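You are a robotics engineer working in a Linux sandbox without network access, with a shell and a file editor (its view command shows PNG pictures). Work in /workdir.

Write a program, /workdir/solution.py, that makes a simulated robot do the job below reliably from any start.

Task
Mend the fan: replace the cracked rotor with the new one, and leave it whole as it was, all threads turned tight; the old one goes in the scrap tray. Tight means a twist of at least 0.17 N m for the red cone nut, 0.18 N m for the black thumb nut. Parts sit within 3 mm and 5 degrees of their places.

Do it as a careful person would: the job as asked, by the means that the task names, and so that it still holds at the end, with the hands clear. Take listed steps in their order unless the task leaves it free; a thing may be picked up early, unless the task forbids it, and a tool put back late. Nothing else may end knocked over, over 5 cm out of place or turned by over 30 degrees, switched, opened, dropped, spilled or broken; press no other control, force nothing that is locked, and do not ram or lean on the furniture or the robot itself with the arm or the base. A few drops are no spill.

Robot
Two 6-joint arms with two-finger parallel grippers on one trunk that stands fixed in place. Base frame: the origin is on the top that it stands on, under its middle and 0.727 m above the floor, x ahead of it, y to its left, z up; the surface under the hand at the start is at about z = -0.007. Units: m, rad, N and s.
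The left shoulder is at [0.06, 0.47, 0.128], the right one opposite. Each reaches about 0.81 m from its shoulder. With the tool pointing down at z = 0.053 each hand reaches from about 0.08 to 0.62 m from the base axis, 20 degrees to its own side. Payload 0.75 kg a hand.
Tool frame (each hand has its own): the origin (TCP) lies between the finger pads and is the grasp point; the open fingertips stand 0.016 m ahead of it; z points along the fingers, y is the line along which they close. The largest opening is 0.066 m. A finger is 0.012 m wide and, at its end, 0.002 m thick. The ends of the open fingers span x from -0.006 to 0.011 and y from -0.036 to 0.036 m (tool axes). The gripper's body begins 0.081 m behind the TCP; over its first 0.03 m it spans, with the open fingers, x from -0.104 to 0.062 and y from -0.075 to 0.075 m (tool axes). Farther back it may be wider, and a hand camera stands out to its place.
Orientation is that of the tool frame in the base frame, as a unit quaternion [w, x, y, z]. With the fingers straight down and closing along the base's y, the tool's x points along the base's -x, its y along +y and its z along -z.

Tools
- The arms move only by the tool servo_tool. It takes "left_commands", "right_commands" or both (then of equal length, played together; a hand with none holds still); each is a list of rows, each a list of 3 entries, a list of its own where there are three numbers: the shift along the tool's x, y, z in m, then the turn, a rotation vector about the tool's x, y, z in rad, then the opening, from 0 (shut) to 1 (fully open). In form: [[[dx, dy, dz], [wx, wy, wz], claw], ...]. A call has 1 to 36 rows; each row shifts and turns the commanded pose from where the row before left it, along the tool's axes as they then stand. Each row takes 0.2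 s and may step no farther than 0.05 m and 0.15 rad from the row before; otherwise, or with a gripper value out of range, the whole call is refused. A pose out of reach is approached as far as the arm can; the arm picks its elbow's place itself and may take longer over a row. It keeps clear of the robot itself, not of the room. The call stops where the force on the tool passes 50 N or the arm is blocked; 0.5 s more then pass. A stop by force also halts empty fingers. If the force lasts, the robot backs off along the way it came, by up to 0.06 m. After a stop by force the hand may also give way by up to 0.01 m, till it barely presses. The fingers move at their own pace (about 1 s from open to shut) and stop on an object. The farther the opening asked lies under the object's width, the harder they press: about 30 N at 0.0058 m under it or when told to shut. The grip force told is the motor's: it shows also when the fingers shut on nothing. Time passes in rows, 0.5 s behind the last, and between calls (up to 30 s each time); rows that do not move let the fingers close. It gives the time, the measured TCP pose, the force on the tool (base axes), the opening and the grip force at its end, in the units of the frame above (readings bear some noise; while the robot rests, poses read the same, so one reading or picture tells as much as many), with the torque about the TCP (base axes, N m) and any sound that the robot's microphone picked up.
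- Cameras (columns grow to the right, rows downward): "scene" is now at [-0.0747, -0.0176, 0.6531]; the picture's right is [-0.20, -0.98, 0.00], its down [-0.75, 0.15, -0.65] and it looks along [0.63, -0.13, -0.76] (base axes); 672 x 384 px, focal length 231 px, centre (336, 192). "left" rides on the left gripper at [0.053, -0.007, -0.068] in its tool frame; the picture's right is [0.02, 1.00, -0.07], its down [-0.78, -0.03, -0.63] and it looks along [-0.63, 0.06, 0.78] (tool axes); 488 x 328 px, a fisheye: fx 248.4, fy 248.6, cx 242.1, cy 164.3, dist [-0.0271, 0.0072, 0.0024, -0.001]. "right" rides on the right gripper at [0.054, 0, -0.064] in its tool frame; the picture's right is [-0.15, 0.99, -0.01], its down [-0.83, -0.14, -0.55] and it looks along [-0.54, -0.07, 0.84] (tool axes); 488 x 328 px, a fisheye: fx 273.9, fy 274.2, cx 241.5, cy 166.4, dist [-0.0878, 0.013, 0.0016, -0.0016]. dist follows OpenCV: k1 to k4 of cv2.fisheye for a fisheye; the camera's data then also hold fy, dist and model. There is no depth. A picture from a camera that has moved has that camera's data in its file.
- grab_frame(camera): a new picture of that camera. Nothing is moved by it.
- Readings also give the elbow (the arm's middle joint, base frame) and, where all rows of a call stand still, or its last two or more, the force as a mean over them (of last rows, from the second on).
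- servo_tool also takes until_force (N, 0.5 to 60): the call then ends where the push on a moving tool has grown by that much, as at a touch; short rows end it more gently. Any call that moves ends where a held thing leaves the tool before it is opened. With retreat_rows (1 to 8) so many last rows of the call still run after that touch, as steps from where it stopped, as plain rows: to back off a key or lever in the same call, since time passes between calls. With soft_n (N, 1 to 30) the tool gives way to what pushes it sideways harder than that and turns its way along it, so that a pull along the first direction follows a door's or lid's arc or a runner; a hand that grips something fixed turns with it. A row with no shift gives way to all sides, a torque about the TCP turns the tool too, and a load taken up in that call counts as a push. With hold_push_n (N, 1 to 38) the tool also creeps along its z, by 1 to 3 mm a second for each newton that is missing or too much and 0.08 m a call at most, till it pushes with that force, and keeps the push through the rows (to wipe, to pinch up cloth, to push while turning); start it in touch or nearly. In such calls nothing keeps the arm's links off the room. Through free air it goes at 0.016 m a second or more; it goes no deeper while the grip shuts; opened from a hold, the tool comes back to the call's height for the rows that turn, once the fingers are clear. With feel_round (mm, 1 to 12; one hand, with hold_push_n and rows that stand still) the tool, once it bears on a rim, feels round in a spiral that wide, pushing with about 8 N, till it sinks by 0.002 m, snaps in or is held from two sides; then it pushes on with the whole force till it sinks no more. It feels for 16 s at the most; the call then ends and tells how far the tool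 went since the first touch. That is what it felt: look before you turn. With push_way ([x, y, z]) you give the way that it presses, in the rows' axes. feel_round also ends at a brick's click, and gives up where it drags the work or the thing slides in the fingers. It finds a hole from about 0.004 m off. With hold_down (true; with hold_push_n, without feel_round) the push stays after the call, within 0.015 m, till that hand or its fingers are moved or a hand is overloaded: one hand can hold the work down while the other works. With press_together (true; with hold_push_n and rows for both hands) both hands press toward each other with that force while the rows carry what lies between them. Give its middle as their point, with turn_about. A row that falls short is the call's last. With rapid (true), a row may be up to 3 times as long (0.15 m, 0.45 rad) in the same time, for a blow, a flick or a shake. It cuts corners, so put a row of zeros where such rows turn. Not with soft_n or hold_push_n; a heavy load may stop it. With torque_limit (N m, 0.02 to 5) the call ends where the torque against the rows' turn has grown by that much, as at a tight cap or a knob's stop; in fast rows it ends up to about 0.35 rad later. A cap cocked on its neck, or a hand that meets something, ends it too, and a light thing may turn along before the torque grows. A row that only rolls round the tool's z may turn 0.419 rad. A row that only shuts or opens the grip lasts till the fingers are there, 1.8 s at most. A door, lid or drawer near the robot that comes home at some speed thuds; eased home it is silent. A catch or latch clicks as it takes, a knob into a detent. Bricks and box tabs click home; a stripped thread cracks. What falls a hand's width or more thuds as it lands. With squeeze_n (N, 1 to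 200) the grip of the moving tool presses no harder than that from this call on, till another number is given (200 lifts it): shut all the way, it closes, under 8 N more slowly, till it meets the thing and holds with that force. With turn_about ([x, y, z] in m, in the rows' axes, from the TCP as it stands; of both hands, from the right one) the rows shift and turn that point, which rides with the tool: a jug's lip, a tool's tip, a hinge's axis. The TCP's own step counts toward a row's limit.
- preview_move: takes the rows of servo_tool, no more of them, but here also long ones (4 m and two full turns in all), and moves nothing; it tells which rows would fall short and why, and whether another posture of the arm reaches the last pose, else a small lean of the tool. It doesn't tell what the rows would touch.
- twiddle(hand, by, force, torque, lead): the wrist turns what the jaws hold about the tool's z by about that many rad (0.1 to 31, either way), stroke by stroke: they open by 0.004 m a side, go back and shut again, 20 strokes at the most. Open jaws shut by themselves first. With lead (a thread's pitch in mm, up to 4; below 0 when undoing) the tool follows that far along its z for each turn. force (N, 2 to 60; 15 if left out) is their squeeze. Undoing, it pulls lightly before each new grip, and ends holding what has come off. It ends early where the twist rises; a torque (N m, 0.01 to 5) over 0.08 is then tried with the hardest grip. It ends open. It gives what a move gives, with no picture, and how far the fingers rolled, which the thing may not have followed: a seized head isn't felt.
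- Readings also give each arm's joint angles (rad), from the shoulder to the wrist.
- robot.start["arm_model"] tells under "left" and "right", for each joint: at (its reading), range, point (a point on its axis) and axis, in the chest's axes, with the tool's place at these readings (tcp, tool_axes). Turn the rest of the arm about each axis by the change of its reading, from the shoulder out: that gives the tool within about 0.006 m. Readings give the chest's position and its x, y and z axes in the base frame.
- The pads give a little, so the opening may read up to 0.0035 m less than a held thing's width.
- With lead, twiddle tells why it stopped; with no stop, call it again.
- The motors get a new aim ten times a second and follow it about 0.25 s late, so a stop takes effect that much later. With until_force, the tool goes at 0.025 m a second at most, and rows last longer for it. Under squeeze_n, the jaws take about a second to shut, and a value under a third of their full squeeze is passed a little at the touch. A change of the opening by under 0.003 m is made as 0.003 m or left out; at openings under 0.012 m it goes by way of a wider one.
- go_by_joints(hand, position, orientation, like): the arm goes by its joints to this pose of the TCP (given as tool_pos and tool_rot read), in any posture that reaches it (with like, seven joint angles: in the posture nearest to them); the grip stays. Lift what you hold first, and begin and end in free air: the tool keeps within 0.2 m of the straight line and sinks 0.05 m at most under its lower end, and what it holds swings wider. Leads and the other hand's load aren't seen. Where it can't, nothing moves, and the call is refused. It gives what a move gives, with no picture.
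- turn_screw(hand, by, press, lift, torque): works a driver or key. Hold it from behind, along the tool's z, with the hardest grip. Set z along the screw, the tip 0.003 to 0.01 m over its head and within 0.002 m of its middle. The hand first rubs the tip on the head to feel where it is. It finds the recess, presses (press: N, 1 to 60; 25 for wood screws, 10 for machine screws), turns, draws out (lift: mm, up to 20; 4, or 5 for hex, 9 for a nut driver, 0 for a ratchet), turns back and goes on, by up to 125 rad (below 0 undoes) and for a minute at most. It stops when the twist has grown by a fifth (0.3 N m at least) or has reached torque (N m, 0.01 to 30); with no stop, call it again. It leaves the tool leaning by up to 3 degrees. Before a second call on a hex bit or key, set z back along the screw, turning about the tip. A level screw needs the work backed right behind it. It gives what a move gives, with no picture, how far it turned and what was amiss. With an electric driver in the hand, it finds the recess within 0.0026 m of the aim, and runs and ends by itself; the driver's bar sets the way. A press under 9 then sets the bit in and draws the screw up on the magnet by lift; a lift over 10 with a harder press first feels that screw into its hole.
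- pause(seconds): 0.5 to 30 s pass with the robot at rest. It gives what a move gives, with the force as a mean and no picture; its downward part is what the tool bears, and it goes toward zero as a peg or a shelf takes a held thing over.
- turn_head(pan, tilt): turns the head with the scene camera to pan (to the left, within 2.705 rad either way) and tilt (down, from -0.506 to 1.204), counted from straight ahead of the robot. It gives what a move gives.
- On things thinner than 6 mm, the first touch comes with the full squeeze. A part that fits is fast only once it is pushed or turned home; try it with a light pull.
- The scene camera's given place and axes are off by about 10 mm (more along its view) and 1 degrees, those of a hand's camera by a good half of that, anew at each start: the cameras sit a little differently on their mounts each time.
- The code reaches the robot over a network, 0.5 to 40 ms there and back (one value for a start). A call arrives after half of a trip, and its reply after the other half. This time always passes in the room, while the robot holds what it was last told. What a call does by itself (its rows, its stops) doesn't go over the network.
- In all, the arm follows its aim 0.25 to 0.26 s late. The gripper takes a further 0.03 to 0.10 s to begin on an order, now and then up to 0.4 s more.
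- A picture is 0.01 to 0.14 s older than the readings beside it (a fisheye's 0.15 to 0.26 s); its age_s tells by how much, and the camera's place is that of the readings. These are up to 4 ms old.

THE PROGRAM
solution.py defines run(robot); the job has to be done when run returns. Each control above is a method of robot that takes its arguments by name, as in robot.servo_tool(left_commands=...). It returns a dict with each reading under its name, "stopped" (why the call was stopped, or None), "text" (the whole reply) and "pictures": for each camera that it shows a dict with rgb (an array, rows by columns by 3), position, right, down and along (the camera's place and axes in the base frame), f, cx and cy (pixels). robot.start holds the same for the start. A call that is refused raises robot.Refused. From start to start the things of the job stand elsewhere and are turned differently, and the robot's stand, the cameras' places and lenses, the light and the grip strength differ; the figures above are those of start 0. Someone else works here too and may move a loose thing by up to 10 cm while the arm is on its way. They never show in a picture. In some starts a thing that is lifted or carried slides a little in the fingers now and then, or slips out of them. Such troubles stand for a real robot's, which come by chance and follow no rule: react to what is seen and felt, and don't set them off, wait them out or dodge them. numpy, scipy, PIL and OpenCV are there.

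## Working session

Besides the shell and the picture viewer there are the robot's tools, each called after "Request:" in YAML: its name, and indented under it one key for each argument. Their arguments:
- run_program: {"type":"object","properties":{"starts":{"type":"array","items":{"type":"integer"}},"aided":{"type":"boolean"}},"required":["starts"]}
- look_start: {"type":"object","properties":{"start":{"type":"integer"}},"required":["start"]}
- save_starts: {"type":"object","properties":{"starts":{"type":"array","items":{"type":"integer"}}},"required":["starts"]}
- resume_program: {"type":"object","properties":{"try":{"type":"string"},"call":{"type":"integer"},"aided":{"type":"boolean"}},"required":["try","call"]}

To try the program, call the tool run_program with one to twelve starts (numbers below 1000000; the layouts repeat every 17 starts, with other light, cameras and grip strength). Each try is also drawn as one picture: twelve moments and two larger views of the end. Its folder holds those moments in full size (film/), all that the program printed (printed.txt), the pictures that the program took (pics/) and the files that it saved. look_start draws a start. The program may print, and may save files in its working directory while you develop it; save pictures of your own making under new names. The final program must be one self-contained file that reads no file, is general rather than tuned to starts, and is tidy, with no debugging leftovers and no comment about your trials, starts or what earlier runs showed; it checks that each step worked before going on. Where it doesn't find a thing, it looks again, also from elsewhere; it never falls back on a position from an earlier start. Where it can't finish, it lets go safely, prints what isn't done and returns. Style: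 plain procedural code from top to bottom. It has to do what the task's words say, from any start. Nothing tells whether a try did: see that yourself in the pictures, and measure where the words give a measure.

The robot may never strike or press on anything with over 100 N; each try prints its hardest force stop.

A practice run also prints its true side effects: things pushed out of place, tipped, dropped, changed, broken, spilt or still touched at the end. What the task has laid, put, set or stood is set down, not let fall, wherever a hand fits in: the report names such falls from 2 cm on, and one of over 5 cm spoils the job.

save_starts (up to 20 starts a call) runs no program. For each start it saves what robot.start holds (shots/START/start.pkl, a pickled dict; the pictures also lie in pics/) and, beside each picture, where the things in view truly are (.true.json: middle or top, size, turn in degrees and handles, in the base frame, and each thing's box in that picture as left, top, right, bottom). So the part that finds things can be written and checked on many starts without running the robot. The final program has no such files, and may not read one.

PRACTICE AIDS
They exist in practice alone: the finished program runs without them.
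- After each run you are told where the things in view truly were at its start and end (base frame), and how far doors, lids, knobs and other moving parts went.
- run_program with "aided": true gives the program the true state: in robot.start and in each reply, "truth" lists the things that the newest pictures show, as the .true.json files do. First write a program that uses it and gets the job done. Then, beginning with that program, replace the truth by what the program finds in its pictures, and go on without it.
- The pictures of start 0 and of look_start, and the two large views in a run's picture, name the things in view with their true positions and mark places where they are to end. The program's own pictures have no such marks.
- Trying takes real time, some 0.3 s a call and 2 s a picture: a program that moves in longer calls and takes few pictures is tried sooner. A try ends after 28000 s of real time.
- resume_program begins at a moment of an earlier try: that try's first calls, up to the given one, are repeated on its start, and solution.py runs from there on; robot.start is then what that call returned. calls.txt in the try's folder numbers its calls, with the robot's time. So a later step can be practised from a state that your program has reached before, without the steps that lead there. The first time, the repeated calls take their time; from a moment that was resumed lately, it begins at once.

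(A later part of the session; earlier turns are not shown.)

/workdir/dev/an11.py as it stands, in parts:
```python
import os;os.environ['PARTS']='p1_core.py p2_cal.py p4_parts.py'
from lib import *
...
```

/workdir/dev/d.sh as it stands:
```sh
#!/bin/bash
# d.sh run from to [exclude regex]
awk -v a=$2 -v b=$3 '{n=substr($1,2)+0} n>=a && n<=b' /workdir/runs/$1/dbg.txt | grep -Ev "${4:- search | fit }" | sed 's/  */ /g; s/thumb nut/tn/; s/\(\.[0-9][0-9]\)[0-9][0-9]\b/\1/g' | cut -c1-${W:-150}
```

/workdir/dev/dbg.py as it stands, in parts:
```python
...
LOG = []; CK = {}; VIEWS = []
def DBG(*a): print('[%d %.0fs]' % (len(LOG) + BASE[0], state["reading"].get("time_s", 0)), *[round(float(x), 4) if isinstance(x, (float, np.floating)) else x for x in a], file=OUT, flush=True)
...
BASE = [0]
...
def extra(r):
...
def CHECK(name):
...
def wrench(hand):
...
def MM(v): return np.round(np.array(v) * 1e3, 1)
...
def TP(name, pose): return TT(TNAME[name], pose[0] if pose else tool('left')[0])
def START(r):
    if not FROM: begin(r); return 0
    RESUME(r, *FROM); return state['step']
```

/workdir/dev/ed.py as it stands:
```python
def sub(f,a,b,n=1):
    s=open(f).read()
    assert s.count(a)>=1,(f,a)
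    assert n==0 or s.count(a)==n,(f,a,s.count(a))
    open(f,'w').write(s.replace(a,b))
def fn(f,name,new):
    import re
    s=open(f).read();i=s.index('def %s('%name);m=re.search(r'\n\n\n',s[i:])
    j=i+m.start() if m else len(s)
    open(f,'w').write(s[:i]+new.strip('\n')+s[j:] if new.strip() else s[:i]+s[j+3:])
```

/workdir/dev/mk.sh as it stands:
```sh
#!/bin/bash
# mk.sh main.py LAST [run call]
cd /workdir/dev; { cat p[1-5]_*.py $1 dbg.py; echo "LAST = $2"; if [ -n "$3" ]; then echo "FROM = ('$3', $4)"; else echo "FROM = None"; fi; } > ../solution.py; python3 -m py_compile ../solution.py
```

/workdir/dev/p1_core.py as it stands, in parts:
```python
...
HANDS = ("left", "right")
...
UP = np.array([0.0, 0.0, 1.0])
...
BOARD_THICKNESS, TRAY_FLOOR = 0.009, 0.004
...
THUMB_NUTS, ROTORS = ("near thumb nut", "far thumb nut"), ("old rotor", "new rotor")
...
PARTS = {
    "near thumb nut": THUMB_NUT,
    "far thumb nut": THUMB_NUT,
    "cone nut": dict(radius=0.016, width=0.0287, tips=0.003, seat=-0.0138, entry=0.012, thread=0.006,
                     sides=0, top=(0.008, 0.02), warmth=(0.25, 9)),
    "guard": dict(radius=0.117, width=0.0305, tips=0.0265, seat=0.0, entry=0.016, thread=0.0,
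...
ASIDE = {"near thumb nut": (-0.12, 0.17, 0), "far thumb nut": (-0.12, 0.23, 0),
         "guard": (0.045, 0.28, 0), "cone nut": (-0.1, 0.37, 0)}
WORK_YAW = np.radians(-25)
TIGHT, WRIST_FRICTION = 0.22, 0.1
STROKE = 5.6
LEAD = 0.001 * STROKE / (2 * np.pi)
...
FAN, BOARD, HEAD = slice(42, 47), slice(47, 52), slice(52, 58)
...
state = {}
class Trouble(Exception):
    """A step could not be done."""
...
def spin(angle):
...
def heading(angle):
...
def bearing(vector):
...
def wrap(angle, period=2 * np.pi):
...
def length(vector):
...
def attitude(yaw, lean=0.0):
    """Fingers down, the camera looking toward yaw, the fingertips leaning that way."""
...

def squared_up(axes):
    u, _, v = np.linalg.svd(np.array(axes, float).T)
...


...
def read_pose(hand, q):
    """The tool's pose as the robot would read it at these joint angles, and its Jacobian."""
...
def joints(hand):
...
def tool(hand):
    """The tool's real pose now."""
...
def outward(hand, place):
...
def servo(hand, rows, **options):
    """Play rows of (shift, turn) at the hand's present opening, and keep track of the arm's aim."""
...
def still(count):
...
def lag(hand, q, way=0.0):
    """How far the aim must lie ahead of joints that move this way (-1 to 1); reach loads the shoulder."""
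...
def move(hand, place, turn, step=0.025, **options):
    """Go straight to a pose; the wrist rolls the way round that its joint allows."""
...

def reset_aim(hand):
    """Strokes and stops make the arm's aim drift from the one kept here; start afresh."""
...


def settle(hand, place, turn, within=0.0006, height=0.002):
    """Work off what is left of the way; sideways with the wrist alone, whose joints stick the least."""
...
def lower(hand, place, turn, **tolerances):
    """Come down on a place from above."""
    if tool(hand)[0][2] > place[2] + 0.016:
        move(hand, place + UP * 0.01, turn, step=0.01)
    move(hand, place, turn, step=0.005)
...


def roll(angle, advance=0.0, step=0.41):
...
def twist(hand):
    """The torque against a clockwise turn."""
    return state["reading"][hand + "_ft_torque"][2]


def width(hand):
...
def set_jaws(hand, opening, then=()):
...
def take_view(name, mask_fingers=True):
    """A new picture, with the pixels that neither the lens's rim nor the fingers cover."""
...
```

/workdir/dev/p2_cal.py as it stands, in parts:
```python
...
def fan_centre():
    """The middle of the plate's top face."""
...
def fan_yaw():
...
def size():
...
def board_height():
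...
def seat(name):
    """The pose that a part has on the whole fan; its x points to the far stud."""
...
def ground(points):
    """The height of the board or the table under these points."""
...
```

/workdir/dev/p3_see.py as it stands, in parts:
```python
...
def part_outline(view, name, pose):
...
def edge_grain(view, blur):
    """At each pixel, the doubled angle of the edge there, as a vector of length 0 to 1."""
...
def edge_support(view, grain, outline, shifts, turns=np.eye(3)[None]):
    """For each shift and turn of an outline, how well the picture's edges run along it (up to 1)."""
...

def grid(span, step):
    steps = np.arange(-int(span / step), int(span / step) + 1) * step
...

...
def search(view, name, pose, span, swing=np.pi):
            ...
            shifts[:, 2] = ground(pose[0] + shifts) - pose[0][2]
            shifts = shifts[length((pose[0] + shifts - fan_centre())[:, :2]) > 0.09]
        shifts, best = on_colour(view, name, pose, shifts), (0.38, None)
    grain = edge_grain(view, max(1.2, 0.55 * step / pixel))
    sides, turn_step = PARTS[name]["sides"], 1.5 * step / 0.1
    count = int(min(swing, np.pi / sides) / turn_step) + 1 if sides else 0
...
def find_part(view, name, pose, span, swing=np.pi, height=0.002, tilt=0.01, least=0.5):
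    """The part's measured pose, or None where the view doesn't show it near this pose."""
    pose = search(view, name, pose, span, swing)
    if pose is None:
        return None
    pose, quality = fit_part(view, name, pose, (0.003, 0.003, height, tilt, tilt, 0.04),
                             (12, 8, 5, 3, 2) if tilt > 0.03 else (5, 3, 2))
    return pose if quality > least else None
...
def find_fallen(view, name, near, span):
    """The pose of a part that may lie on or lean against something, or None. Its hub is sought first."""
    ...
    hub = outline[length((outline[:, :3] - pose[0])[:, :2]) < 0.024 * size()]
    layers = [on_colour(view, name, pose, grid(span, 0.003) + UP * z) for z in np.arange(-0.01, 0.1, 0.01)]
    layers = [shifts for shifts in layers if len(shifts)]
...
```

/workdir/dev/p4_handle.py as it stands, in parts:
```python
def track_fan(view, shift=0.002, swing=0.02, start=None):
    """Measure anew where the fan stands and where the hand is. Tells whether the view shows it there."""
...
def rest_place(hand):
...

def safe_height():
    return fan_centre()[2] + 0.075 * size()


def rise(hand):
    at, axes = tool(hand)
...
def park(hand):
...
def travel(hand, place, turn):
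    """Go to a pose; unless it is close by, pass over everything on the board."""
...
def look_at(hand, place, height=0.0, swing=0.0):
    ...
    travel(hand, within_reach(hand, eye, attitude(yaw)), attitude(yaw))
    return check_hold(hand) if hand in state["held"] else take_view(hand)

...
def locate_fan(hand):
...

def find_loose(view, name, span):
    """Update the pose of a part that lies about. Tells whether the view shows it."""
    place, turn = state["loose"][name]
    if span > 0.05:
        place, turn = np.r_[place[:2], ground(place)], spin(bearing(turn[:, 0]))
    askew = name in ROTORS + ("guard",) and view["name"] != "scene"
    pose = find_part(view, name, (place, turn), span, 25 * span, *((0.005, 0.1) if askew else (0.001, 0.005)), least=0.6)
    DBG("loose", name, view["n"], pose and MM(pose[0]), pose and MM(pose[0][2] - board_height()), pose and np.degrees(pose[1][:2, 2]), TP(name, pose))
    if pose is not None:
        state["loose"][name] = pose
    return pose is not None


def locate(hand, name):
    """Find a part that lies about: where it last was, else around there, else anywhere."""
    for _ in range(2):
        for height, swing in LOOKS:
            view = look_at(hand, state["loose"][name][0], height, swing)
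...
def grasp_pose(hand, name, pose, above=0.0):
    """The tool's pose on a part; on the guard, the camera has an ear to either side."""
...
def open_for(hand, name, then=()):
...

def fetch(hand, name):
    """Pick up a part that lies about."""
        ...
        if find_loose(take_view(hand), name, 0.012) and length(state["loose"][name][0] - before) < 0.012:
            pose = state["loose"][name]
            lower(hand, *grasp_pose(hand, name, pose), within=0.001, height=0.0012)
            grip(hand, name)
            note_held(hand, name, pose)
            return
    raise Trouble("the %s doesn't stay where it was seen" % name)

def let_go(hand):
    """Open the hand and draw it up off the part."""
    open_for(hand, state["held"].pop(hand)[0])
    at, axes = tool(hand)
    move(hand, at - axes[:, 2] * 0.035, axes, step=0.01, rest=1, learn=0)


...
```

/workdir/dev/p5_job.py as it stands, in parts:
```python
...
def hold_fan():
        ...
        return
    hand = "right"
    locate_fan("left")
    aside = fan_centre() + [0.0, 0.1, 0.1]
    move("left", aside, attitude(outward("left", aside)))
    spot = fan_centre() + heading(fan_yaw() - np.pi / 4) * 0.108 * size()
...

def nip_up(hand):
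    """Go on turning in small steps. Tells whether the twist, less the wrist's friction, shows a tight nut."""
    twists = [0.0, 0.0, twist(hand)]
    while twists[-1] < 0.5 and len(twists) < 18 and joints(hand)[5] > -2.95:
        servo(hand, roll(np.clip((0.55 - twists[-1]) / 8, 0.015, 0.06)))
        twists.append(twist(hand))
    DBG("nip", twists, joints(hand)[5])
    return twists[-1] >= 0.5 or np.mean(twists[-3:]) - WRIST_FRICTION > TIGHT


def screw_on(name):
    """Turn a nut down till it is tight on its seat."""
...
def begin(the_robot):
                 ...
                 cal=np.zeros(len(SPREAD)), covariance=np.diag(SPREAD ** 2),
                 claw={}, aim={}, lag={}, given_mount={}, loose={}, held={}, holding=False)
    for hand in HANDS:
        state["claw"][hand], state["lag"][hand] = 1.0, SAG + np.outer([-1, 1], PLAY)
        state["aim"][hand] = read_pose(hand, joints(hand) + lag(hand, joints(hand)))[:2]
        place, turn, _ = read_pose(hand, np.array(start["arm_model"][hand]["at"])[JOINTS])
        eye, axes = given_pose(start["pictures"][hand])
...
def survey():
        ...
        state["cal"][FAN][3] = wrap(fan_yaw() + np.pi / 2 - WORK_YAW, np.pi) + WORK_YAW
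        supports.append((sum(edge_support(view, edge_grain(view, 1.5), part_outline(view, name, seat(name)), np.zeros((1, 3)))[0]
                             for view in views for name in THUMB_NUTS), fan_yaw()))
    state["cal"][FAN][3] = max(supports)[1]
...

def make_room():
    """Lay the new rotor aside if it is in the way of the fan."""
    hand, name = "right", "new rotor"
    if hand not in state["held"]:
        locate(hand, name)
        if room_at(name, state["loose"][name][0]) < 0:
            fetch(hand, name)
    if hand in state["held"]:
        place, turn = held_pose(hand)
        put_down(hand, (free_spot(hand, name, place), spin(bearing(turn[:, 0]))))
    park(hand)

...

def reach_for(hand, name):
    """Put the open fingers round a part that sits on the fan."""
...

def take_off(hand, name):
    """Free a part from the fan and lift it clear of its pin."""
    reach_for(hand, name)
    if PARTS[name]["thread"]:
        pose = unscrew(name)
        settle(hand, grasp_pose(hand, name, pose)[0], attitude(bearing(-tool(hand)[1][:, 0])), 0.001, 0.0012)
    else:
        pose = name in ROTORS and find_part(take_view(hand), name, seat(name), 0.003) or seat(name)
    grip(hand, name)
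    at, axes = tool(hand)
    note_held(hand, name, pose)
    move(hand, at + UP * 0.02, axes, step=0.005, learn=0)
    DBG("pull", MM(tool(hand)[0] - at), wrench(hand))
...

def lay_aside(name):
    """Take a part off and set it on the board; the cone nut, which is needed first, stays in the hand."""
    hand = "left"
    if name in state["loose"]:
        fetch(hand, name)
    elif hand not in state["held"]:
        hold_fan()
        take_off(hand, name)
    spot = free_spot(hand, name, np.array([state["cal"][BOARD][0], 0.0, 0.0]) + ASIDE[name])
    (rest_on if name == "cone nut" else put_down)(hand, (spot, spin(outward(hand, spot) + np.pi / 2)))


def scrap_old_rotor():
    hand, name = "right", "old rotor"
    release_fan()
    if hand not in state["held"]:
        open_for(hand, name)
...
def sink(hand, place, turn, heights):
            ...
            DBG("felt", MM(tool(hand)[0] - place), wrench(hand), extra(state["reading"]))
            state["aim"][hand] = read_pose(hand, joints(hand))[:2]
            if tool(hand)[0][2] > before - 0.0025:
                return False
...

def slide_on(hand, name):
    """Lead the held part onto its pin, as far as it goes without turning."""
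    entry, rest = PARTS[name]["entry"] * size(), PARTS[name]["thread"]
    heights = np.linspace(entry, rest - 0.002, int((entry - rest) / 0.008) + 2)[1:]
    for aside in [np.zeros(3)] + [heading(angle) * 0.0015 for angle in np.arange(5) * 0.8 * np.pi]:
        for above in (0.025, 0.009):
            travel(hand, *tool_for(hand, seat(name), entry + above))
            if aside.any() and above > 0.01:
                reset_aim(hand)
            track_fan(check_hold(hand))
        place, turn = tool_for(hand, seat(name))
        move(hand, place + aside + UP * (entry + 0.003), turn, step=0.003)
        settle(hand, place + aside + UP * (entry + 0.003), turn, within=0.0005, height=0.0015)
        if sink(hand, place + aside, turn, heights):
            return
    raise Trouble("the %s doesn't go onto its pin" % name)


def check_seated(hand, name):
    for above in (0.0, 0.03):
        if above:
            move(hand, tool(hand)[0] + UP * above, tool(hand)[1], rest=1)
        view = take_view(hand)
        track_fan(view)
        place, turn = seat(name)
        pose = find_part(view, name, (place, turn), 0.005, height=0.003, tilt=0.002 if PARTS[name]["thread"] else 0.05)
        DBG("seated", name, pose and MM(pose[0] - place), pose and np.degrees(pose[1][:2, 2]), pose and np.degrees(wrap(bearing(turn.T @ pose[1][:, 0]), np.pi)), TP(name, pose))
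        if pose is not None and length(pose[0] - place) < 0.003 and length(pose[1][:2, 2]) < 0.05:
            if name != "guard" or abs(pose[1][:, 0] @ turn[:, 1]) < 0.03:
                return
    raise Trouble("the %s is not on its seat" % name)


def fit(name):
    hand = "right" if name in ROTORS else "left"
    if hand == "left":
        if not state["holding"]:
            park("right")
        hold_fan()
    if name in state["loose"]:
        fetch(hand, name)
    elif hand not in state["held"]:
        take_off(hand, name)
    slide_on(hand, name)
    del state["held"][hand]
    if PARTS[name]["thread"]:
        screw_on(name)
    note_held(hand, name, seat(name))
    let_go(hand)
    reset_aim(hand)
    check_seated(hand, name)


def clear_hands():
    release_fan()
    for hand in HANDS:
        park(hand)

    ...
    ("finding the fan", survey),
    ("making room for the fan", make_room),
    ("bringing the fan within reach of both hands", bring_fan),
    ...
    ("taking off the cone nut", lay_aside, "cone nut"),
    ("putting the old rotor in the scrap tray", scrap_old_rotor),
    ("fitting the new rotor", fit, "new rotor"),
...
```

```bash
cd /workdir/dev && grep -h refused ../runs/0[12]*/dbg.txt | cut -c1-200 | head; python3 - <<'E'
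from ed import *
f='p1_core.py'
sub(f,'''            state["aim"][hand] = read_pose(hand, joints(hand))[:2]
            break''','''            guess_aim(hand)
            break''')
sub(f,'''        state["aim"][hand] = read_pose(hand, joints(hand) + lag(hand, joints(hand)))[:2]
''','''        guess_aim(hand)
''')
sub(f,'''def reset_aim(hand):''','''def guess_aim(hand):
    state["aim"][hand] = read_pose(hand, joints(hand) + lag(hand, joints(hand)))[:2]


def reset_aim(hand):''')
sub(f,'''    return state["reading"][hand + "_ft_torque"][2]''','''    return -read_pose(hand, joints(hand))[1][:, 2] @ state["reading"][hand + "_ft_torque"]''')
sub(f,'move(hand, place + UP * 0.01, turn, step=0.01)','move(hand, place - turn[:, 2] * 0.01, turn, step=0.01)')
sub(f,'TIGHT, WRIST_FRICTION = 0.22, 0.1','TIGHT, WRIST_FRICTION = 0.18, 0.1')
sub(f,'''def squared_up(axes):''','''def tilt_of(turn):
    return length(turn[:2, 2])


def squared_up(axes):''')
f='p3_see.py'
sub(f,'''def grid(span, step):''','''def likeness(view, name, pose):
    return edge_support(view, edge_grain(view, 1.5), part_outline(view, name, pose), np.zeros((1, 3)))[0]


def grid(span, step):''')
sub(f,'grid(span, 0.003) + UP * z','grid(span, max(0.003, span / 60)) + UP * z')
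sub(f,'''            shifts = shifts[length((pose[0] + shifts - fan_centre())[:, :2]) > 0.09]
''','''            shifts = shifts[length((pose[0] + shifts - fan_centre())[:, :2]) > 0.09]
        for twin in set(THUMB_NUTS) & set(state["loose"]) - {name} if name in THUMB_NUTS else ():
            shifts = shifts[length(pose[0] + shifts - state["loose"][twin][0]) > 0.02]
''')
f='p4_handle.py'
fn(f,'safe_height','''
def safe_height():
    """The height at which a hand, with what it carries, clears the fan and what lies on it."""
    return max([fan_centre()[2]] + [place[2] for place, _ in state["loose"].values()]) + 0.075 * size()
''')
fn(f,'find_loose','''
def find_loose(view, name, span):
    """Update the pose of a part that lies about. Tells whether the view shows it."""
    place, turn = state["loose"][name]
    if span > 0.05:
        place, turn = np.r_[place[:2], ground(place)], spin(bearing(turn[:, 0]))
    may_lean = name in ROTORS + ("guard",) and view["name"] != "scene"
    height, tilt = (0.005, 0.1) if may_lean else (0.001, 0.005)
    pose = find_part(view, name, (place, turn), span, 25 * span, height, tilt, 0.6 if span > 0.015 else 0.5)
    if pose is None and may_lean and span > 0.05:
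        pose = find_fallen(view, name, place, span)
    DBG("loose", name, view["n"], pose and MM(pose[0]), pose and MM(pose[0][2] - board_height()), pose and np.degrees(pose[1][:2, 2]), TP(name, pose))
    if pose is not None:
        state["loose"][name] = pose
    return pose is not None
''')
sub(f,'''    return check_hold(hand) if hand in state["held"] else take_view(hand)''','''    return check_hold(hand) if hand in state["held"] else take_view(hand)''')
sub(f,'''def fetch(hand, name):''','''def upright(hand):
    """The tool's attitude with its present roll, but straight down."""
    return attitude(bearing(-tool(hand)[1][:, 0]))


def pick_up(hand, name, pose):
    """Grip the part that lies between the fingers and lift it, gently at first."""
    grip(hand, name)
    at, axes = tool(hand)
    note_held(hand, name, pose)
    move(hand, at + UP * 0.02, axes, step=0.005, learn=0)
    DBG("pull", MM(tool(hand)[0] - at), wrench(hand))
    if tool(hand)[0][2] - at[2] < 0.009 or state["reading"][hand + "_wrist_force"][2] < -10:
        move(hand, at, axes, step=0.005, learn=0)
        let_go(hand)
        if length((pose[0] - seat(name)[0])[:2]) > 0.004:
            state["loose"][name] = pose
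        raise Trouble("the %s is still fast" % name)
    rise(hand)
    if tilt_of(axes) > 0.1:
        move(hand, tool(hand)[0], upright(hand))
    reset_aim(hand)


def fetch(hand, name):''')
sub(f,'''            pose = state["loose"][name]
            lower(hand, *grasp_pose(hand, name, pose), within=0.001, height=0.0012)
            grip(hand, name)
            note_held(hand, name, pose)
''','''            lower(hand, *grasp_pose(hand, name, state["loose"][name]), within=0.001, height=0.0012)
            pick_up(hand, name, state["loose"][name])
''')
sub(f,'''    open_for(hand, state["held"].pop(hand)[0])
    at, axes = tool(hand)
''','''    open_for(hand, state["held"].pop(hand)[0])
    reset_aim(hand)
    at, axes = tool(hand)
''')
open(f,'a').write('''

def aside_pose(hand):
    """Where the held part can wait."""
    name, wish = state["held"][hand][0], held_pose(hand)[0]
    if name in ASIDE:
        wish = np.array([state["cal"][BOARD][0], 0.0, 0.0]) + ASIDE[name]
    spot = free_spot(hand, name, wish)
    return spot, spin(outward(hand, spot) + np.pi / 2)
''')
f='p5_job.py'
sub(f,'''    hand = "right"
    locate_fan("left")''','''    hand = "right"
    if length(tool(hand)[0] - rest_place(hand)) > 0.05:
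        park(hand)
    locate_fan("left")''')
sub(f,'''    if pose is None:
        raise Trouble("the %s is not in sight" % name)
    turn = attitude(bearing(-tool(hand)[1][:, 0]))
    settle(hand, grasp_pose(hand, name, (pose[0], np.eye(3)), 0.0015)[0], turn, within=0.0015, height=0.0025)''','''    if pose is None:
        state["loose"][name] = place, np.eye(3)
        raise Trouble("the %s is not on its thread" % name)
    settle(hand, grasp_pose(hand, name, (pose[0], np.eye(3)), 0.0015)[0], upright(hand), within=0.0015, height=0.0025)''')
fn(f,'nip_up','''
def nip_up(hand):
    """Go on turning in small steps. Returns the greatest twist that lasted, less the wrist's friction."""
    twists, greatest = [0.0, 0.0], 0.0
    while greatest < TIGHT + 0.12 and len(twists) < 16 and joints(hand)[5] > -2.95:
        servo(hand, roll(np.clip((0.55 - twist(hand)) / 8, 0.015, 0.06)))
        twists.append(twist(hand) - WRIST_FRICTION)
        greatest = max(greatest, np.mean(twists[-3:]), twists[-1] - 0.1)
    DBG("nip", greatest, np.round(twists[2:], 2), joints(hand)[5])
    return greatest
''')
fn(f,'screw_on','''
def screw_on(name, place):
    """Run a nut down in long strokes, then tighten it, with a margin if the grip allows."""
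    hand, margin = "left", 0.06
    for _ in range(18):
        place = regrip(name, place, 1)
        gap = place[2] - seat(name)[0][2]
        grip(hand, name)
        if name not in state["snug"]:
            reading = servo(hand, roll(STROKE - 0.3, LEAD, 0.41 if gap > 0.002 else 0.15), torque_limit=0.12)
            DBG("stroke", twist(hand), joints(hand)[5], wrench(hand), extra(reading))
            place = place - UP * np.clip(gap, 0.0, LEAD)
            if not reading["stopped"] and twist(hand) < 0.25:
                continue
        reached = nip_up(hand)
        if reached > TIGHT / 2:
            state["snug"].add(name)
            if reached > TIGHT + margin:
                return
            margin /= 2
        else:
            state["snug"].discard(name)
    raise Trouble("the %s doesn't get tight" % name)
''')
sub(f,'loose={}, held={}, holding=False)','loose={}, held={}, snug=set(), holding=False)')
sub(f,'''        state["aim"][hand] = read_pose(hand, joints(hand) + lag(hand, joints(hand)))[:2]
''','''        guess_aim(hand)
''')
sub(f,'''        supports.append((sum(edge_support(view, edge_grain(view, 1.5), part_outline(view, name, seat(name)), np.zeros((1, 3)))[0]
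                             for view in views for name in THUMB_NUTS), fan_yaw()))''','''        supports.append((sum(likeness(view, name, seat(name)) for view in views for name in THUMB_NUTS), fan_yaw()))''')
sub(f,'''        place, turn = held_pose(hand)
        put_down(hand, (free_spot(hand, name, place), spin(bearing(turn[:, 0]))))
''','''        put_down(hand, aside_pose(hand))
''')
fn(f,'reach_for','''
def sight_seat(hand, name):
    """Measure the fan from right above a part's seat, with the hand open for that part."""
    open_for(hand, name)
    travel(hand, *grasp_pose(hand, name, seat(name), 0.04))
    if not track_fan(take_view(hand)):
        locate_fan(hand)
        travel(hand, *grasp_pose(hand, name, seat(name), 0.04))


def reach_for(hand, name):
    """Put the open fingers round a part that sits on the fan."""
    sight_seat(hand, name)
    lower(hand, *grasp_pose(hand, name, seat(name), PARTS[name]["thread"] / 3), within=0.001, height=0.0012)
''')
fn(f,'take_off','''
def take_off(hand, name):
    """Free a part from the fan and lift it clear of its pin."""
    reach_for(hand, name)
    pose = seat(name)
    if PARTS[name]["thread"]:
        pose = unscrew(name)
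        settle(hand, grasp_pose(hand, name, pose)[0], upright(hand), 0.001, 0.0012)
    elif name in ROTORS:
        pose = find_part(take_view(hand), name, pose, 0.003) or pose
    pick_up(hand, name, pose)
''')
fn(f,'lay_aside','''
def lay_aside(name):
    """Take a part off and set it on the board; the cone nut, which is needed first, stays in the hand."""
    hand = "left"
    if name in state["loose"]:
        open_for(hand, name)
        locate(hand, name)
        if room_at(name, state["loose"][name][0]) > 0:
            park(hand)
            return
        fetch(hand, name)
    else:
        hold_fan()
        take_off(hand, name)
    (rest_on if name == "cone nut" else put_down)(hand, aside_pose(hand))
''')
fn(f,'scrap_old_rotor','''
def scrap(name):
    hand = "right"
    release_fan()
    open_for(hand, name)
    locate(hand, "tray")
    (fetch if name in state["loose"] else take_off)(hand, name)
    travel(hand, *tool_for(hand, state["loose"]["tray"], 0.04))
    if likeness(check_hold(hand), "tray", state["loose"]["tray"]) < 0.3:
        park(hand)
        find_loose(take_view("scene"), "tray", 0.2)
    place, turn = state["loose"]["tray"]
    put_down(hand, (place + UP * TRAY_FLOOR * size(), turn))
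    locate(hand, "tray")
    if length(state["loose"][name][0] - state["loose"]["tray"][0]) > 0.015:
        raise Trouble("the %s is not in the tray" % name)
''')
sub(f,'''    if hand not in state["held"]:
        locate(hand, name)
        if room_at(name, state["loose"][name][0]) < 0:
            fetch(hand, name)
    if hand in state["held"]:
        put_down''','''    locate(hand, name)
    if room_at(name, state["loose"][name][0]) < 0:
        fetch(hand, name)
        put_down''')
sub(f,'''def make_room():
    """Lay the new rotor aside if it is in the way of the fan."""
    hand, name = "right", "new rotor"''','''def make_room(name):
    """Lay the new rotor aside if it is in the way of the fan."""
    hand = "right"''')
fn(f,'sink','''
def sink(hand, name, place, turn):
    """Lower a part along its pin, feeling round where a bore bears on a rim. Tells whether it went down."""
    entry, rest = PARTS[name]["entry"] * size(), PARTS[name]["thread"]
    for height in np.linspace(entry, rest - 0.002, int((entry - rest) / 0.008) + 2)[1:]:
        if tool(hand)[0][2] - place[2] < height + 0.001:
            continue
        move(hand, place + UP * height, turn, step=0.003, learn=0)
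        DBG("slide", MM(height), MM(tool(hand)[0] - place), wrench(hand))
        before = tool(hand)[0][2]
        if before - place[2] > height + 0.005:
            if name == "guard":
                return False
            servo(hand, still(5), hold_push_n=5, feel_round=4)
            DBG("felt", MM(tool(hand)[0] - place), wrench(hand), extra(state["reading"]))
            sunk = before - tool(hand)[0][2]
            reset_aim(hand)
            DBG("eased", MM(tool(hand)[0] - place), wrench(hand))
            if sunk < 0.0025:
                return False
    return True
''')
fn(f,'slide_on','''
def slide_on(hand, name):
    """Lead the held part onto its pin, as far as it goes without turning."""
    entry = PARTS[name]["entry"] * size()
    for aside in [np.zeros(3)] + [heading(angle) * 0.0015 for angle in np.arange(5) * 0.8 * np.pi]:
        for above in (0.025, 0.009):
            travel(hand, *tool_for(hand, seat(name), entry + above))
            view = check_hold(hand)
            if tilt_of(state["held"][hand][2]) > 0.15:
                raise Trouble("the %s has tilted in the fingers" % name)
            if name != "guard":
                track_fan(view)
        place, turn = tool_for(hand, seat(name))
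        move(hand, place + aside + UP * (entry + 0.003), turn, step=0.003)
        settle(hand, place + aside + UP * (entry + 0.003), turn, within=0.0005, height=0.0015)
        if sink(hand, name, place + aside, turn):
            return
    raise Trouble("the %s doesn't go onto its pin" % name)
''')
fn(f,'check_seated','''
def check_seated(hand, name):
    """See that a part sits level on its seat."""
    for above, swing in ((0.0, 0.0), (0.03, 0.0), (0.0, 0.5)):
        if above or swing:
            move(hand, tool(hand)[0] + UP * above, spin(swing) @ grasp_pose(hand, name, seat(name))[1], rest=1)
        view = take_view(hand)
        track_fan(view)
        place, turn = seat(name)
        pose = find_part(view, name, (place, turn), 0.005, 0.1 if name == "guard" else np.pi,
                         height=0.003, tilt=0.002 if PARTS[name]["thread"] else 0.05)
        DBG("seated", name, pose and MM(pose[0] - place), pose and np.degrees(pose[1][:2, 2]), pose and np.degrees(wrap(bearing(turn.T @ pose[1][:, 0]), np.pi)), TP(name, pose))
        if pose is not None and length(pose[0] - place) < 0.003 and tilt_of(pose[1]) < 0.05:
            if name != "guard" or abs(pose[1][:, 0] @ turn[:, 1]) < 0.03:
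                return
    if not PARTS[name]["thread"]:
        state["loose"][name] = pose or seat(name)
    raise Trouble("the %s is not on its seat" % name)
''')
fn(f,'fit','''
def fit(name):
    """Put a part on the fan, and tighten it if it is a nut."""
    hand = "right" if name in ROTORS else "left"
    if hand == "left":
        hold_fan()
    if name == "guard":
        sight_seat(hand, name)
    if name in state["loose"]:
        fetch(hand, name)
        depth = state["held"][hand][1][2]
        check_hold(hand)
        if state["held"][hand][1][2] > depth + 0.004 or tilt_of(state["held"][hand][2]) > 0.15:
            raise Trouble("the %s has slid in the fingers" % name)
    if hand in state["held"]:
        slide_on(hand, name)
        del state["held"][hand]
    else:
        reach_for(hand, name)
    if PARTS[name]["thread"]:
        screw_on(name, seat(name)[0] + UP * PARTS[name]["thread"] * (name not in state["snug"]))
    let_go(hand, name)
    check_seated(hand, name)
''')
fn(f,'recover','''
def recover(names):
    """After a mishap: note what was lost, draw empty hands clear, and set these parts down if held."""
    release_fan()
    for hand in HANDS:
        if hand in state["held"] and not has_width(hand, state["held"][hand][0]):
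            state["loose"][state["held"][hand][0]] = held_pose(hand)
            del state["held"][hand]
        if hand not in state["held"]:
            set_jaws(hand, width(hand) + 0.012 * (state["claw"][hand] == 0))
            reset_aim(hand)
            rise(hand)
    for hand in HANDS:
        if hand in state["held"] and state["held"][hand][0] in names:
            reset_aim(hand)
            put_down(hand, aside_pose(hand))
''')
sub(f,'make_room),','make_room, "new rotor"),')
sub(f,'scrap_old_rotor),','scrap, "old rotor"),')
f='p4_handle.py'
sub(f,'''def let_go(hand):''','''def let_go(hand, name):''')
sub(f,'''    open_for(hand, state["held"].pop(hand)[0])
''','''    state["held"].pop(hand, None)
    open_for(hand, name)
''')
sub(f,'let_go(hand)\n','let_go(hand, name)\n',2)
E
cat > x9.py <<'E'


def run(r):
    first = START(r)
    for i, (what, step, *args) in enumerate(STEPS):
        if first <= i < LAST:
            for attempt in range(5):
                try:
                    if attempt: recover(args)
                    state['step'] = i; CHECK(what); step(*args); break
                except (Trouble, r.Refused) as t:
                    DBG('TROUBLE', what, t); print(len(LOG) + BASE[0], what, ':', str(t)[:110])
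            else: return
    state['step'] = LAST; CHECK('end')
E
sed -i "s/RESUME(r, \*FROM); return/RESUME(r, *FROM); state.setdefault('snug', set()); return/" dbg.py
grep -h CHECK ../runs/020_start8/dbg.txt | tail -3; grep -h CHECK ../runs/020_start18/dbg.txt | tail -3;  grep -h CHECK ../runs/020_start10/dbg.txt | tail -3; ./mk.sh x9.py 11 020_start8 315
```

```text
[225 409s] CHECK taking off the cone nut
[283 527s] CHECK putting the old rotor in the scrap tray
[315 572s] CHECK fitting the new rotor
[212 384s] CHECK taking off the guard
[228 408s] CHECK taking off the guard
[259 481s] CHECK taking off the guard
[432 812s] CHECK fitting the guard
[457 852s] CHECK fitting the guard
[500 953s] CHECK fitting the guard
```

Request:
resume_program:
  try: "020_start8"
  call: 315
  aided: true

```text
start 8: the program ran to its end; ended at 786 s after 124 calls; force stops 0; side effects: vent frame is still touched; picture: runs/021_start8/film.png
truly, at the start (base frame, m): exhaust fan frame middle [0.336, 0.172, 0.051], turned -52.0 degrees; new rotor middle [0.197, -0.069, 0.017], turned 179.0 degrees; wire guard middle [0.336, 0.172, 0.101], turned -52.0 degrees; red cone nut middle [0.336, 0.172, 0.078], turned -52.0 degrees; black thumb nut middle [0.222, 0.186, 0.092], turned -52.0 degrees; black thumb nut middle [0.449, 0.158, 0.092], turned -52.0 degrees; cracked rotor middle [0.338, 0.17, 0.052], turned -52.0 degrees; scrap tray top [0.404, -0.219, 0.009], turned 88.0 degrees; fan repair board middle [0.351, 0.073, 0.0], turned -91.0 degrees; scrap tray middle [0.404, -0.219, 0.017], turned -92.0 degrees; exhaust fan leaflet middle [0.609, -0.066, 0.121], turned -92.0 degrees
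truly, at the end (base frame, m): exhaust fan frame middle [0.294, 0.022, 0.051], turned -19.0 degrees; new rotor middle [0.291, 0.022, 0.052], turned 171.0 degrees; wire guard middle [0.389, 0.363, 0.025], turned 26.0 degrees; red cone nut middle [0.294, 0.022, 0.078], turned -160.0 degrees; black thumb nut middle [0.24, 0.23, 0.013], turned -162.0 degrees; black thumb nut middle [0.248, 0.295, 0.013], turned 141.0 degrees; cracked rotor middle [0.406, -0.221, 0.022], turned -73.0 degrees; scrap tray top [0.404, -0.219, 0.009], turned 88.0 degrees; fan repair board middle [0.351, 0.074, 0.0], turned -91.0 degrees; scrap tray middle [0.404, -0.219, 0.017], turned -92.0 degrees; exhaust fan leaflet middle [0.609, -0.066, 0.121], turned -92.0 degrees
329 fitting the new rotor : the new rotor has slid in the fingers
```

```bash
cd /workdir/dev && W=150 ./d.sh 021_start8 315 460 ' search | fit |settle|stroke|s\] nut|askew'; ./mk.sh x9.py 8 020_start18 212
```

```text
[315 572s] CHECK fitting the new rotor
[318 576s] loose new rotor 318 [112.5 -86. -2.4] -8.7 [ 0.07 -0.215 ] ([0.109, -0.089, 0.009], 179.0, 0)
[321 580s] loose new rotor 321 [112.5 -85.5 -3.1] -9.4 [ 0.12 -0.26] ([0.109, -0.089, 0.009], 179.0, 0)
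[325 586s] grip new rotor 0.0 F[0.1, 0.4, 0.0] T0.05
[326 588s] pull [ 0.5 1. 19.5] F[-0.3, 2.5, -0.2] T0.01
[329 592s] hold new rotor 1 0.74 [ 5.9 0.3 29.5] was [ 0.1 -0. 30.3] [-17.44 0.33] ([0.11, -0.088, 0.142], -178.0, 17)
[329 592s] TROUBLE fitting the new rotor the new rotor has slid in the fingers
[333 598s] hold new rotor 0 0.77 [ 5.8 0.2 29.6] was [ 5.9 0.3 29.5] [-17.47 0.35] ([0.104, -0.096, 0.039], 173.0, 0)
[336 602s] down [1.5 2.6 0.8] F[-0.2, 0.2, 1.5] T-0.02
[340 605s] loose new rotor 340 [109.2 -91.8 -2.9] -9.2 [-0.16 -0.215 ] ([0.106, -0.094, 0.009], 173.0, 0)
[340 605s] CHECK fitting the new rotor
[343 609s] loose new rotor 343 [109.1 -92.2 -2.5] -8.8 [ 0.05 -0.27] ([0.106, -0.094, 0.009], 173.0, 0)
[346 613s] loose new rotor 346 [109.1 -91.9 -2.9] -9.2 [ 0.09 -0.08] ([0.106, -0.094, 0.009], 173.0, 0)
[349 617s] grip new rotor 0.5 F[-0.2, -0.6, 1.1] T0.00
[350 619s] pull [ 0.6 1.3 18.9] F[0.1, 2.8, -0.4] T0.03
[353 622s] hold new rotor 0 0.85 [ 0.8 0.1 30.9] was [ 1. 0. 31.] [-0.09 -0.14] ([0.107, -0.091, 0.141], 173.0, 0)
[356 628s] hold new rotor 0 0.78 [ 0.9 0.2 30.8] was [ 0.8 0.1 30.9] [-0.10 -0.19] ([0.287, 0.022, 0.111], 171.0, 0)
[356 628s] track 356 False [1. 1. 1. 0.] 1.0 41.0 0.81 [ 2.7 0.4 0. 5. -0.3] [-0.5 -0.1 0.5] ([0.293, 0.021, 0.051], -18.0, 0)
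[358 630s] hold new rotor 0 0.80 [ 1. 0.2 30.8] was [ 0.9 0.2 30.8] [-0.169 -0.19] ([0.291, 0.021, 0.099], 171.0, 0)
[358 630s] track 358 False [0.94 1. 1. 0. ] 0.98 56.0 0.77 [ 0. 0.1 -0. -1.1 -0.1] [-0. -0.1 -0.2] ([0.293, 0.021, 0.051], -18.0, 0)
[367 641s] slide 30.2 [ 0. -1. 30.7] F[-0.6, -1.4, -1.3] T0.07
[368 642s] slide 22.2 [-0.4 -0.7 21.7] F[-0.5, -2.0, -1.8] T-0.03
[369 644s] slide 14.1 [-0.5 -0.6 14.4] F[-1.7, -3.3, -2.8] T-0.01
[370 645s] slide 6.1 [-0.2 -0.6 5.9] F[-0.4, -0.4, -2.5] T-0.01
[371 647s] slide -2.0 [ 0.1 -0.1 0. ] F[1.8, 1.2, 2.6] T-0.02
[375 650s] track 375 False [0.88 1. 1. 0. ] 0.96 56.0 0.71 [ 0. 0.1 -0. -2. -0. ] [ 0. -0. -0.] ([0.293, 0.021, 0.051], -18.0, 0)
[375 650s] seated new rotor [ 0.4 -0.3 -0.3] [ 0.14 -0.25] 0.12 ([0.29, 0.021, 0.052], 171.0, 0)
[375 650s] CHECK tightening the cone nut
[381 662s] hold cone nut 0 0.85 [-0.1 0.1 20.2] was [ 0.2 0.1 19.8] [-0.27 0.21] ([0.292, 0.023, 0.153], 104.0, 0)
[381 662s] track 381 False [0.79 1. 1. 1. ] 0.93 73.0 0.68 [-0.3 -1.3 -0.1 3.2 0. ] [ 0.2 -0.3 -0. ] ([0.293, 0.021, 0.051], -18.0, 0)
[386 672s] hold fan [ 0.5 -0.9 4.6] F[2.7, 0.3, -1.3] T0.04 [ 0.757 0.166 2.262 2.147 0.529 -0.841]
[387 674s] held fan [3.2 2.7 2.7] F[-1.2, -2.7, 7.6] T0.07 
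[390 678s] hold cone nut 0 0.91 [ 0.1 0.2 20. ] was [-0.1 0.1 20.2] [-0.26 0.22] ([0.294, 0.022, 0.114], 105.0, 0)
[390 678s] track 390 False [0.9 0.87 1. 0.71] 0.85 58.0 0.129 [ 0.3 -0.1 0. 1.4 0. ] [ 0.3 -0. 0.1] ([0.293, 0.021, 0.051], -18.0, 0)
[392 680s] hold cone nut 0 0.91 [ 0.1 0.1 20.1] was [ 0.1 0.2 20. ] [-0.38 0.22] ([0.294, 0.022, 0.099], 105.0, 0)
[392 680s] track 392 False [0.95 0.88 0. 0.75] 0.86 44.0 0.13 [ 0.1 0.1 0. -0. -0.1] [ 0.2 -0. -0.1] ([0.293, 0.021, 0.051], -18.0, 0)
[398 688s] slide 4.0 [ 0.1 -0.6 5.5] F[1.4, -3.2, 4.0] T0.01
[401 692s] grip cone nut -0.1 F[0.6, -3.2, 1.0] T0.01
[407 704s] grip cone nut -0.1 F[3.4, -2.5, 2.3] T0.02
[411 714s] grip cone nut -0.1 F[1.3, -3.0, -0.4] T-0.01
[415 725s] grip cone nut 0.2 F[0.8, -3.5, 3.0] T0.02
[419 735s] grip cone nut -0.1 F[1.0, -1.4, 0.0] T0.06
[424 753s] grip cone nut -0.1 F[-1.9, 3.6, -0.1] T0.02
[428 769s] grip cone nut 0.2 F[1.8, -3.8, 3.8] T0.04
[435 782s] nip 0.49 [0.2 0.2 0.22 0.2 0.19 0.6 ] -1.553
[439 786s] track 439 False [1. 1. 1. 0.83] 0.94 68.0 0.0 [-0.3 2.6 -0. -3. -0.1] [ 0.2 -0.2 0.2] ([0.294, 0.022, 0.051], -19.0, 0)
[439 786s] seated cone nut [-0.1 -1. -1.2] [-0.01 -0.02] -0.0 ([0.294, 0.022, 0.078], -160.0, 0)
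[439 786s] CHECK end
[439 786s] real 371 cpu 9
```

Request:
resume_program:
  try: "020_start18"
  call: 212
  aided: true

```text
start 18: the program ran to its end; ended at 572 s after 102 calls; force stops 0; side effects: vent frame is still touched; vent cone is still touched; picture: runs/022_start18/film.png
truly, at the start (base frame, m): exhaust fan frame middle [0.398, 0.093, 0.045], turned -125.0 degrees; new rotor middle [0.222, -0.134, 0.014], turned 89.0 degrees; wire guard middle [0.398, 0.093, 0.091], turned -125.0 degrees; red cone nut middle [0.398, 0.093, 0.069], turned -125.0 degrees; black thumb nut middle [0.38, 0.196, 0.083], turned -125.0 degrees; black thumb nut middle [0.416, -0.01, 0.083], turned -125.0 degrees; cracked rotor middle [0.396, 0.091, 0.046], turned -125.0 degrees; scrap tray top [0.381, -0.276, 0.006], turned 84.0 degrees; fan repair board middle [0.341, 0.044, -0.002], turned -93.0 degrees; scrap tray middle [0.381, -0.276, 0.013], turned -96.0 degrees; exhaust fan leaflet middle [0.633, 0.03, 0.121], turned -93.0 degrees
truly, at the end (base frame, m): exhaust fan frame middle [0.297, 0.025, 0.045], turned 157.0 degrees; new rotor middle [0.221, -0.332, 0.014], turned 89.0 degrees; wire guard middle [0.385, 0.34, 0.021], turned -156.0 degrees; red cone nut middle [0.433, 0.182, 0.014], turned -15.0 degrees; black thumb nut middle [0.249, 0.289, 0.01], turned 44.0 degrees; black thumb nut middle [0.244, 0.224, 0.01], turned -24.0 degrees; cracked rotor middle [0.294, 0.025, 0.046], turned 162.0 degrees; fan repair board middle [0.342, 0.044, -0.002], turned -93.0 degrees; scrap tray middle [0.382, -0.276, 0.013], turned -96.0 degrees; exhaust fan leaflet middle [0.633, 0.03, 0.121], turned -93.0 degrees
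221 taking off the guard : the left arm was stopped: stopped in row 7 (left hand): the held thing left the tool; the commanded pose is no
```

```bash
cd /workdir/dev && cat > nips.py <<'E'
import sys,glob,pickle,re,numpy as np
for d in sorted(sum([glob.glob(f'../runs/{a}*') for a in sys.argv[1:]],[])):
    L=pickle.load(open(d+'/log.pkl','rb'));N=len(open(d+'/calls.txt').read().strip().split('\n'));base=N-len(L)
    for c,m in enumerate(re.finditer(r'\[(\d+) \d+s\] nip',open(d+'/dbg.txt').read())):
        if c>2: break
        e=int(m[1])-base-1;s=e
        while 'torque_limit' not in L[s][1] and e-s<17: s-=1
        out=[];y0=None
        for n,k,r in L[s:e+3]:
            p=np.array(r['left_tool_pos']) if 'left_tool_pos' in r else p;T=[t for t in r.get('truth') or [] if 'nut' in t['name']];T.sort(key=lambda t:np.linalg.norm(t['centre']-p))
            if not T or 'left_ft_torque' not in r: continue
            y=T[0]['yaw'];q=np.degrees(r['left_joint angles'][6])
            if y0 is None: y0,q0=y,q
            out.append('%d/%d:%d'%(-((y-y0+180)%360-180),q0-q,100*r['left_ft_torque'][2]))
        F=[t for t in r.get('truth') or [] if 'frame' in t['name']]
        print(d[12:],T and T[0]['name'][:3],'rel',F and T and (T[0]['yaw']-F[0]['yaw']+180)%360-180,' '.join(out))
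E
python3 nips.py 020_start10 020_start11 020_start12 020_start13 020_start15 020_start16 020_start20 020_start7
```

```text
start10 red rel 172.0 0/0:-27 2/1:30 3/3:35 5/5:30 6/6:32 8/8:27 10/10:27 12/12:26 13/14:42 13/15:50 13/15:7 13/15:-6
start11 red rel -172.0 0/0:-22 2/2:39 2/3:45 2/4:42 2/5:34 2/6:33 2/8:31 2/10:28 2/11:31 2/13:34 2/14:36 2/16:36 2/17:43 2/18:41 2/19:39 2/20:42 2/21:5 2/21:-1
start11 bla rel -143.0 0/0:-23 0/1:38 0/3:26 0/5:17 0/7:27 0/10:8 0/13:19 0/15:25 1/17:23 1/20:26 3/22:28 5/24:25 5/26:32 6/27:28 7/29:33 8/31:36 8/32:7 8/31:-5
start11 bla rel -137.0 0/0:-27 1/1:25 3/3:28 5/5:33 5/7:26 5/9:30 5/10:32 5/12:36 5/14:28 6/15:33 7/17:34 7/18:32 7/20:34 7/22:31 7/23:33 7/25:25 7/-67:-10
start12 red rel 28.0 0/0:-25 3/2:23 4/3:62 4/4:1 4/4:2
start12 bla rel 28.0 0/0:-19 2/2:23 4/4:27 7/6:33 8/8:36 9/9:38 11/10:39 11/11:41 12/12:41 13/13:51 13/14:-3 13/14:4
start12 bla rel 12.0 0/0:-34 1/1:43 2/2:45 3/2:41 4/3:47 4/4:49 5/5:51 5/6:8 5/5:-2
start13 red rel -66.0 0/0:-30 2/1:30 4/3:28 6/5:31 7/6:30 8/8:77 8/9:11 8/8:-7
start13 bla rel -64.0 0/0:-30 1/1:40 3/2:44 3/3:43 4/4:46 5/5:45 6/6:50 6/6:8 6/6:8
start13 bla rel -96.0 0/0:-25 2/1:33 4/3:38 5/4:39 6/5:37 7/6:44 8/7:41 8/8:48 9/8:50 9/9:10 9/9:-5
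start15 red rel -148.0 0/0:-25 2/1:27 4/3:35 5/4:31 6/6:33 8/8:24 8/10:38 8/11:36 8/13:46 8/13:42 8/14:48 8/15:46 8/16:49 8/17:45 8/18:51 8/18:5 8/17:-5
start15 bla rel -104.0 0/0:-26 2/1:39 2/2:31 2/4:38 3/5:41 3/6:36 3/7:41 3/8:41 4/9:36 4/11:34 4/13:32 4/14:30 4/16:27 4/18:23 4/20:27 4/22:21 4/-288:-7
start15 bla rel -107.0 0/0:-32 0/1:30 0/3:34 0/4:41 0/5:45 0/6:48 0/7:44 0/8:52 0/8:7 0/7:-2
start16 red rel 33.0 0/0:-25 1/1:38 1/1:73 1/2:9 1/1:2
start16 bla rel 30.0 0/0:-47 0/0:53 0/1:8 0/0:-3
start16 bla rel 18.0 0/0:-24 2/1:30 3/3:35 5/4:28 6/6:41 7/7:42 8/8:43 9/9:47 10/10:52 10/11:4 10/10:-1
start20 red rel 101.0 0/0:-22 2/1:28 4/3:27 6/5:26 8/7:28 9/9:27 11/11:28 12/12:62 11/14:2 11/13:-6
start20 bla rel 148.0 0/0:-17 1/1:30 3/3:30 5/5:37 5/6:41 6/7:43 7/8:38 7/9:43 7/10:38 7/11:43 7/12:31 7/14:15 7/17:32 7/19:28 7/20:37 7/21:35 7/22:4 7/22:0
start20 bla rel 100.0 0/0:-20 2/1:27 4/3:31 5/5:38 5/6:35 6/8:32 6/9:34 8/11:39 8/12:35 9/13:40 10/14:41 10/16:42 10/16:38 11/18:40 11/19:24 11/21:40 11/22:4 11/21:-3
start7 red rel -55.0 0/0:-20 2/2:36 2/3:38 2/4:38 2/5:40 2/6:42 2/7:39 2/8:38 2/10:34 2/11:30 2/13:34 2/14:35 2/16:37 2/17:32 2/19:36 2/20:41 2/21:4 2/21:3
start7 bla rel -57.0 0/0:-28 0/2:33 0/3:27 0/5:30 0/7:28 0/9:33 0/10:36 0/12:40 1/13:39 1/14:44 2/15:34 2/16:18 2/19:30 2/21:11 2/24:11 2/27:20 2/-189:-5
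start7 bla rel -121.0 0/0:-34 1/1:30 2/3:31 3/4:38 4/6:34 4/7:38 4/8:35 6/10:39 6/11:39 6/12:38 6/13:39 6/14:37 6/16:39 6/17:24 6/19:28 7/22:9 7/-201:-2
```

```bash
cd /workdir/dev && ./mk.sh x9.py 13 020_start10 457
```

```text
(no output)
```

Request:
resume_program:
  try: "020_start10"
  call: 457
  aided: true

```text
start 10: the program ran to its end; ended at 1031 s after 103 calls; force stops 0; side effects: vent frame is still touched; picture: runs/023_start10/film.png
truly, at the start (base frame, m): exhaust fan frame middle [0.401, 0.068, 0.041], turned -114.0 degrees; new rotor middle [0.256, -0.116, 0.012], turned 30.0 degrees; wire guard middle [0.401, 0.068, 0.085], turned -114.0 degrees; red cone nut middle [0.401, 0.068, 0.064], turned -114.0 degrees; black thumb nut middle [0.365, 0.162, 0.077], turned -114.0 degrees; black thumb nut middle [0.437, -0.025, 0.077], turned -114.0 degrees; cracked rotor middle [0.4, 0.066, 0.042], turned -114.0 degrees; scrap tray top [0.413, -0.272, 0.005], turned -89.0 degrees; fan repair board middle [0.36, 0.04, -0.004], turned -88.0 degrees; scrap tray middle [0.413, -0.272, 0.011], turned 91.0 degrees; exhaust fan leaflet middle [0.621, 0.024, 0.122], turned -88.0 degrees
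truly, at the end (base frame, m): exhaust fan frame middle [0.305, 0.033, 0.041], turned -31.0 degrees; new rotor middle [0.305, 0.035, 0.042], turned 88.0 degrees; wire guard middle [0.304, 0.033, 0.085], turned -30.0 degrees; red cone nut middle [0.305, 0.033, 0.064], turned 141.0 degrees; black thumb nut middle [0.239, 0.218, 0.008], turned 151.0 degrees; black thumb nut middle [0.402, 0.057, 0.077], turned 131.0 degrees; cracked rotor middle [0.413, -0.274, 0.016], turned -69.0 degrees; fan repair board middle [0.36, 0.041, -0.004], turned -88.0 degrees; scrap tray middle [0.413, -0.271, 0.011], turned 91.0 degrees; exhaust fan leaflet middle [0.621, 0.024, 0.122], turned -88.0 degrees
```

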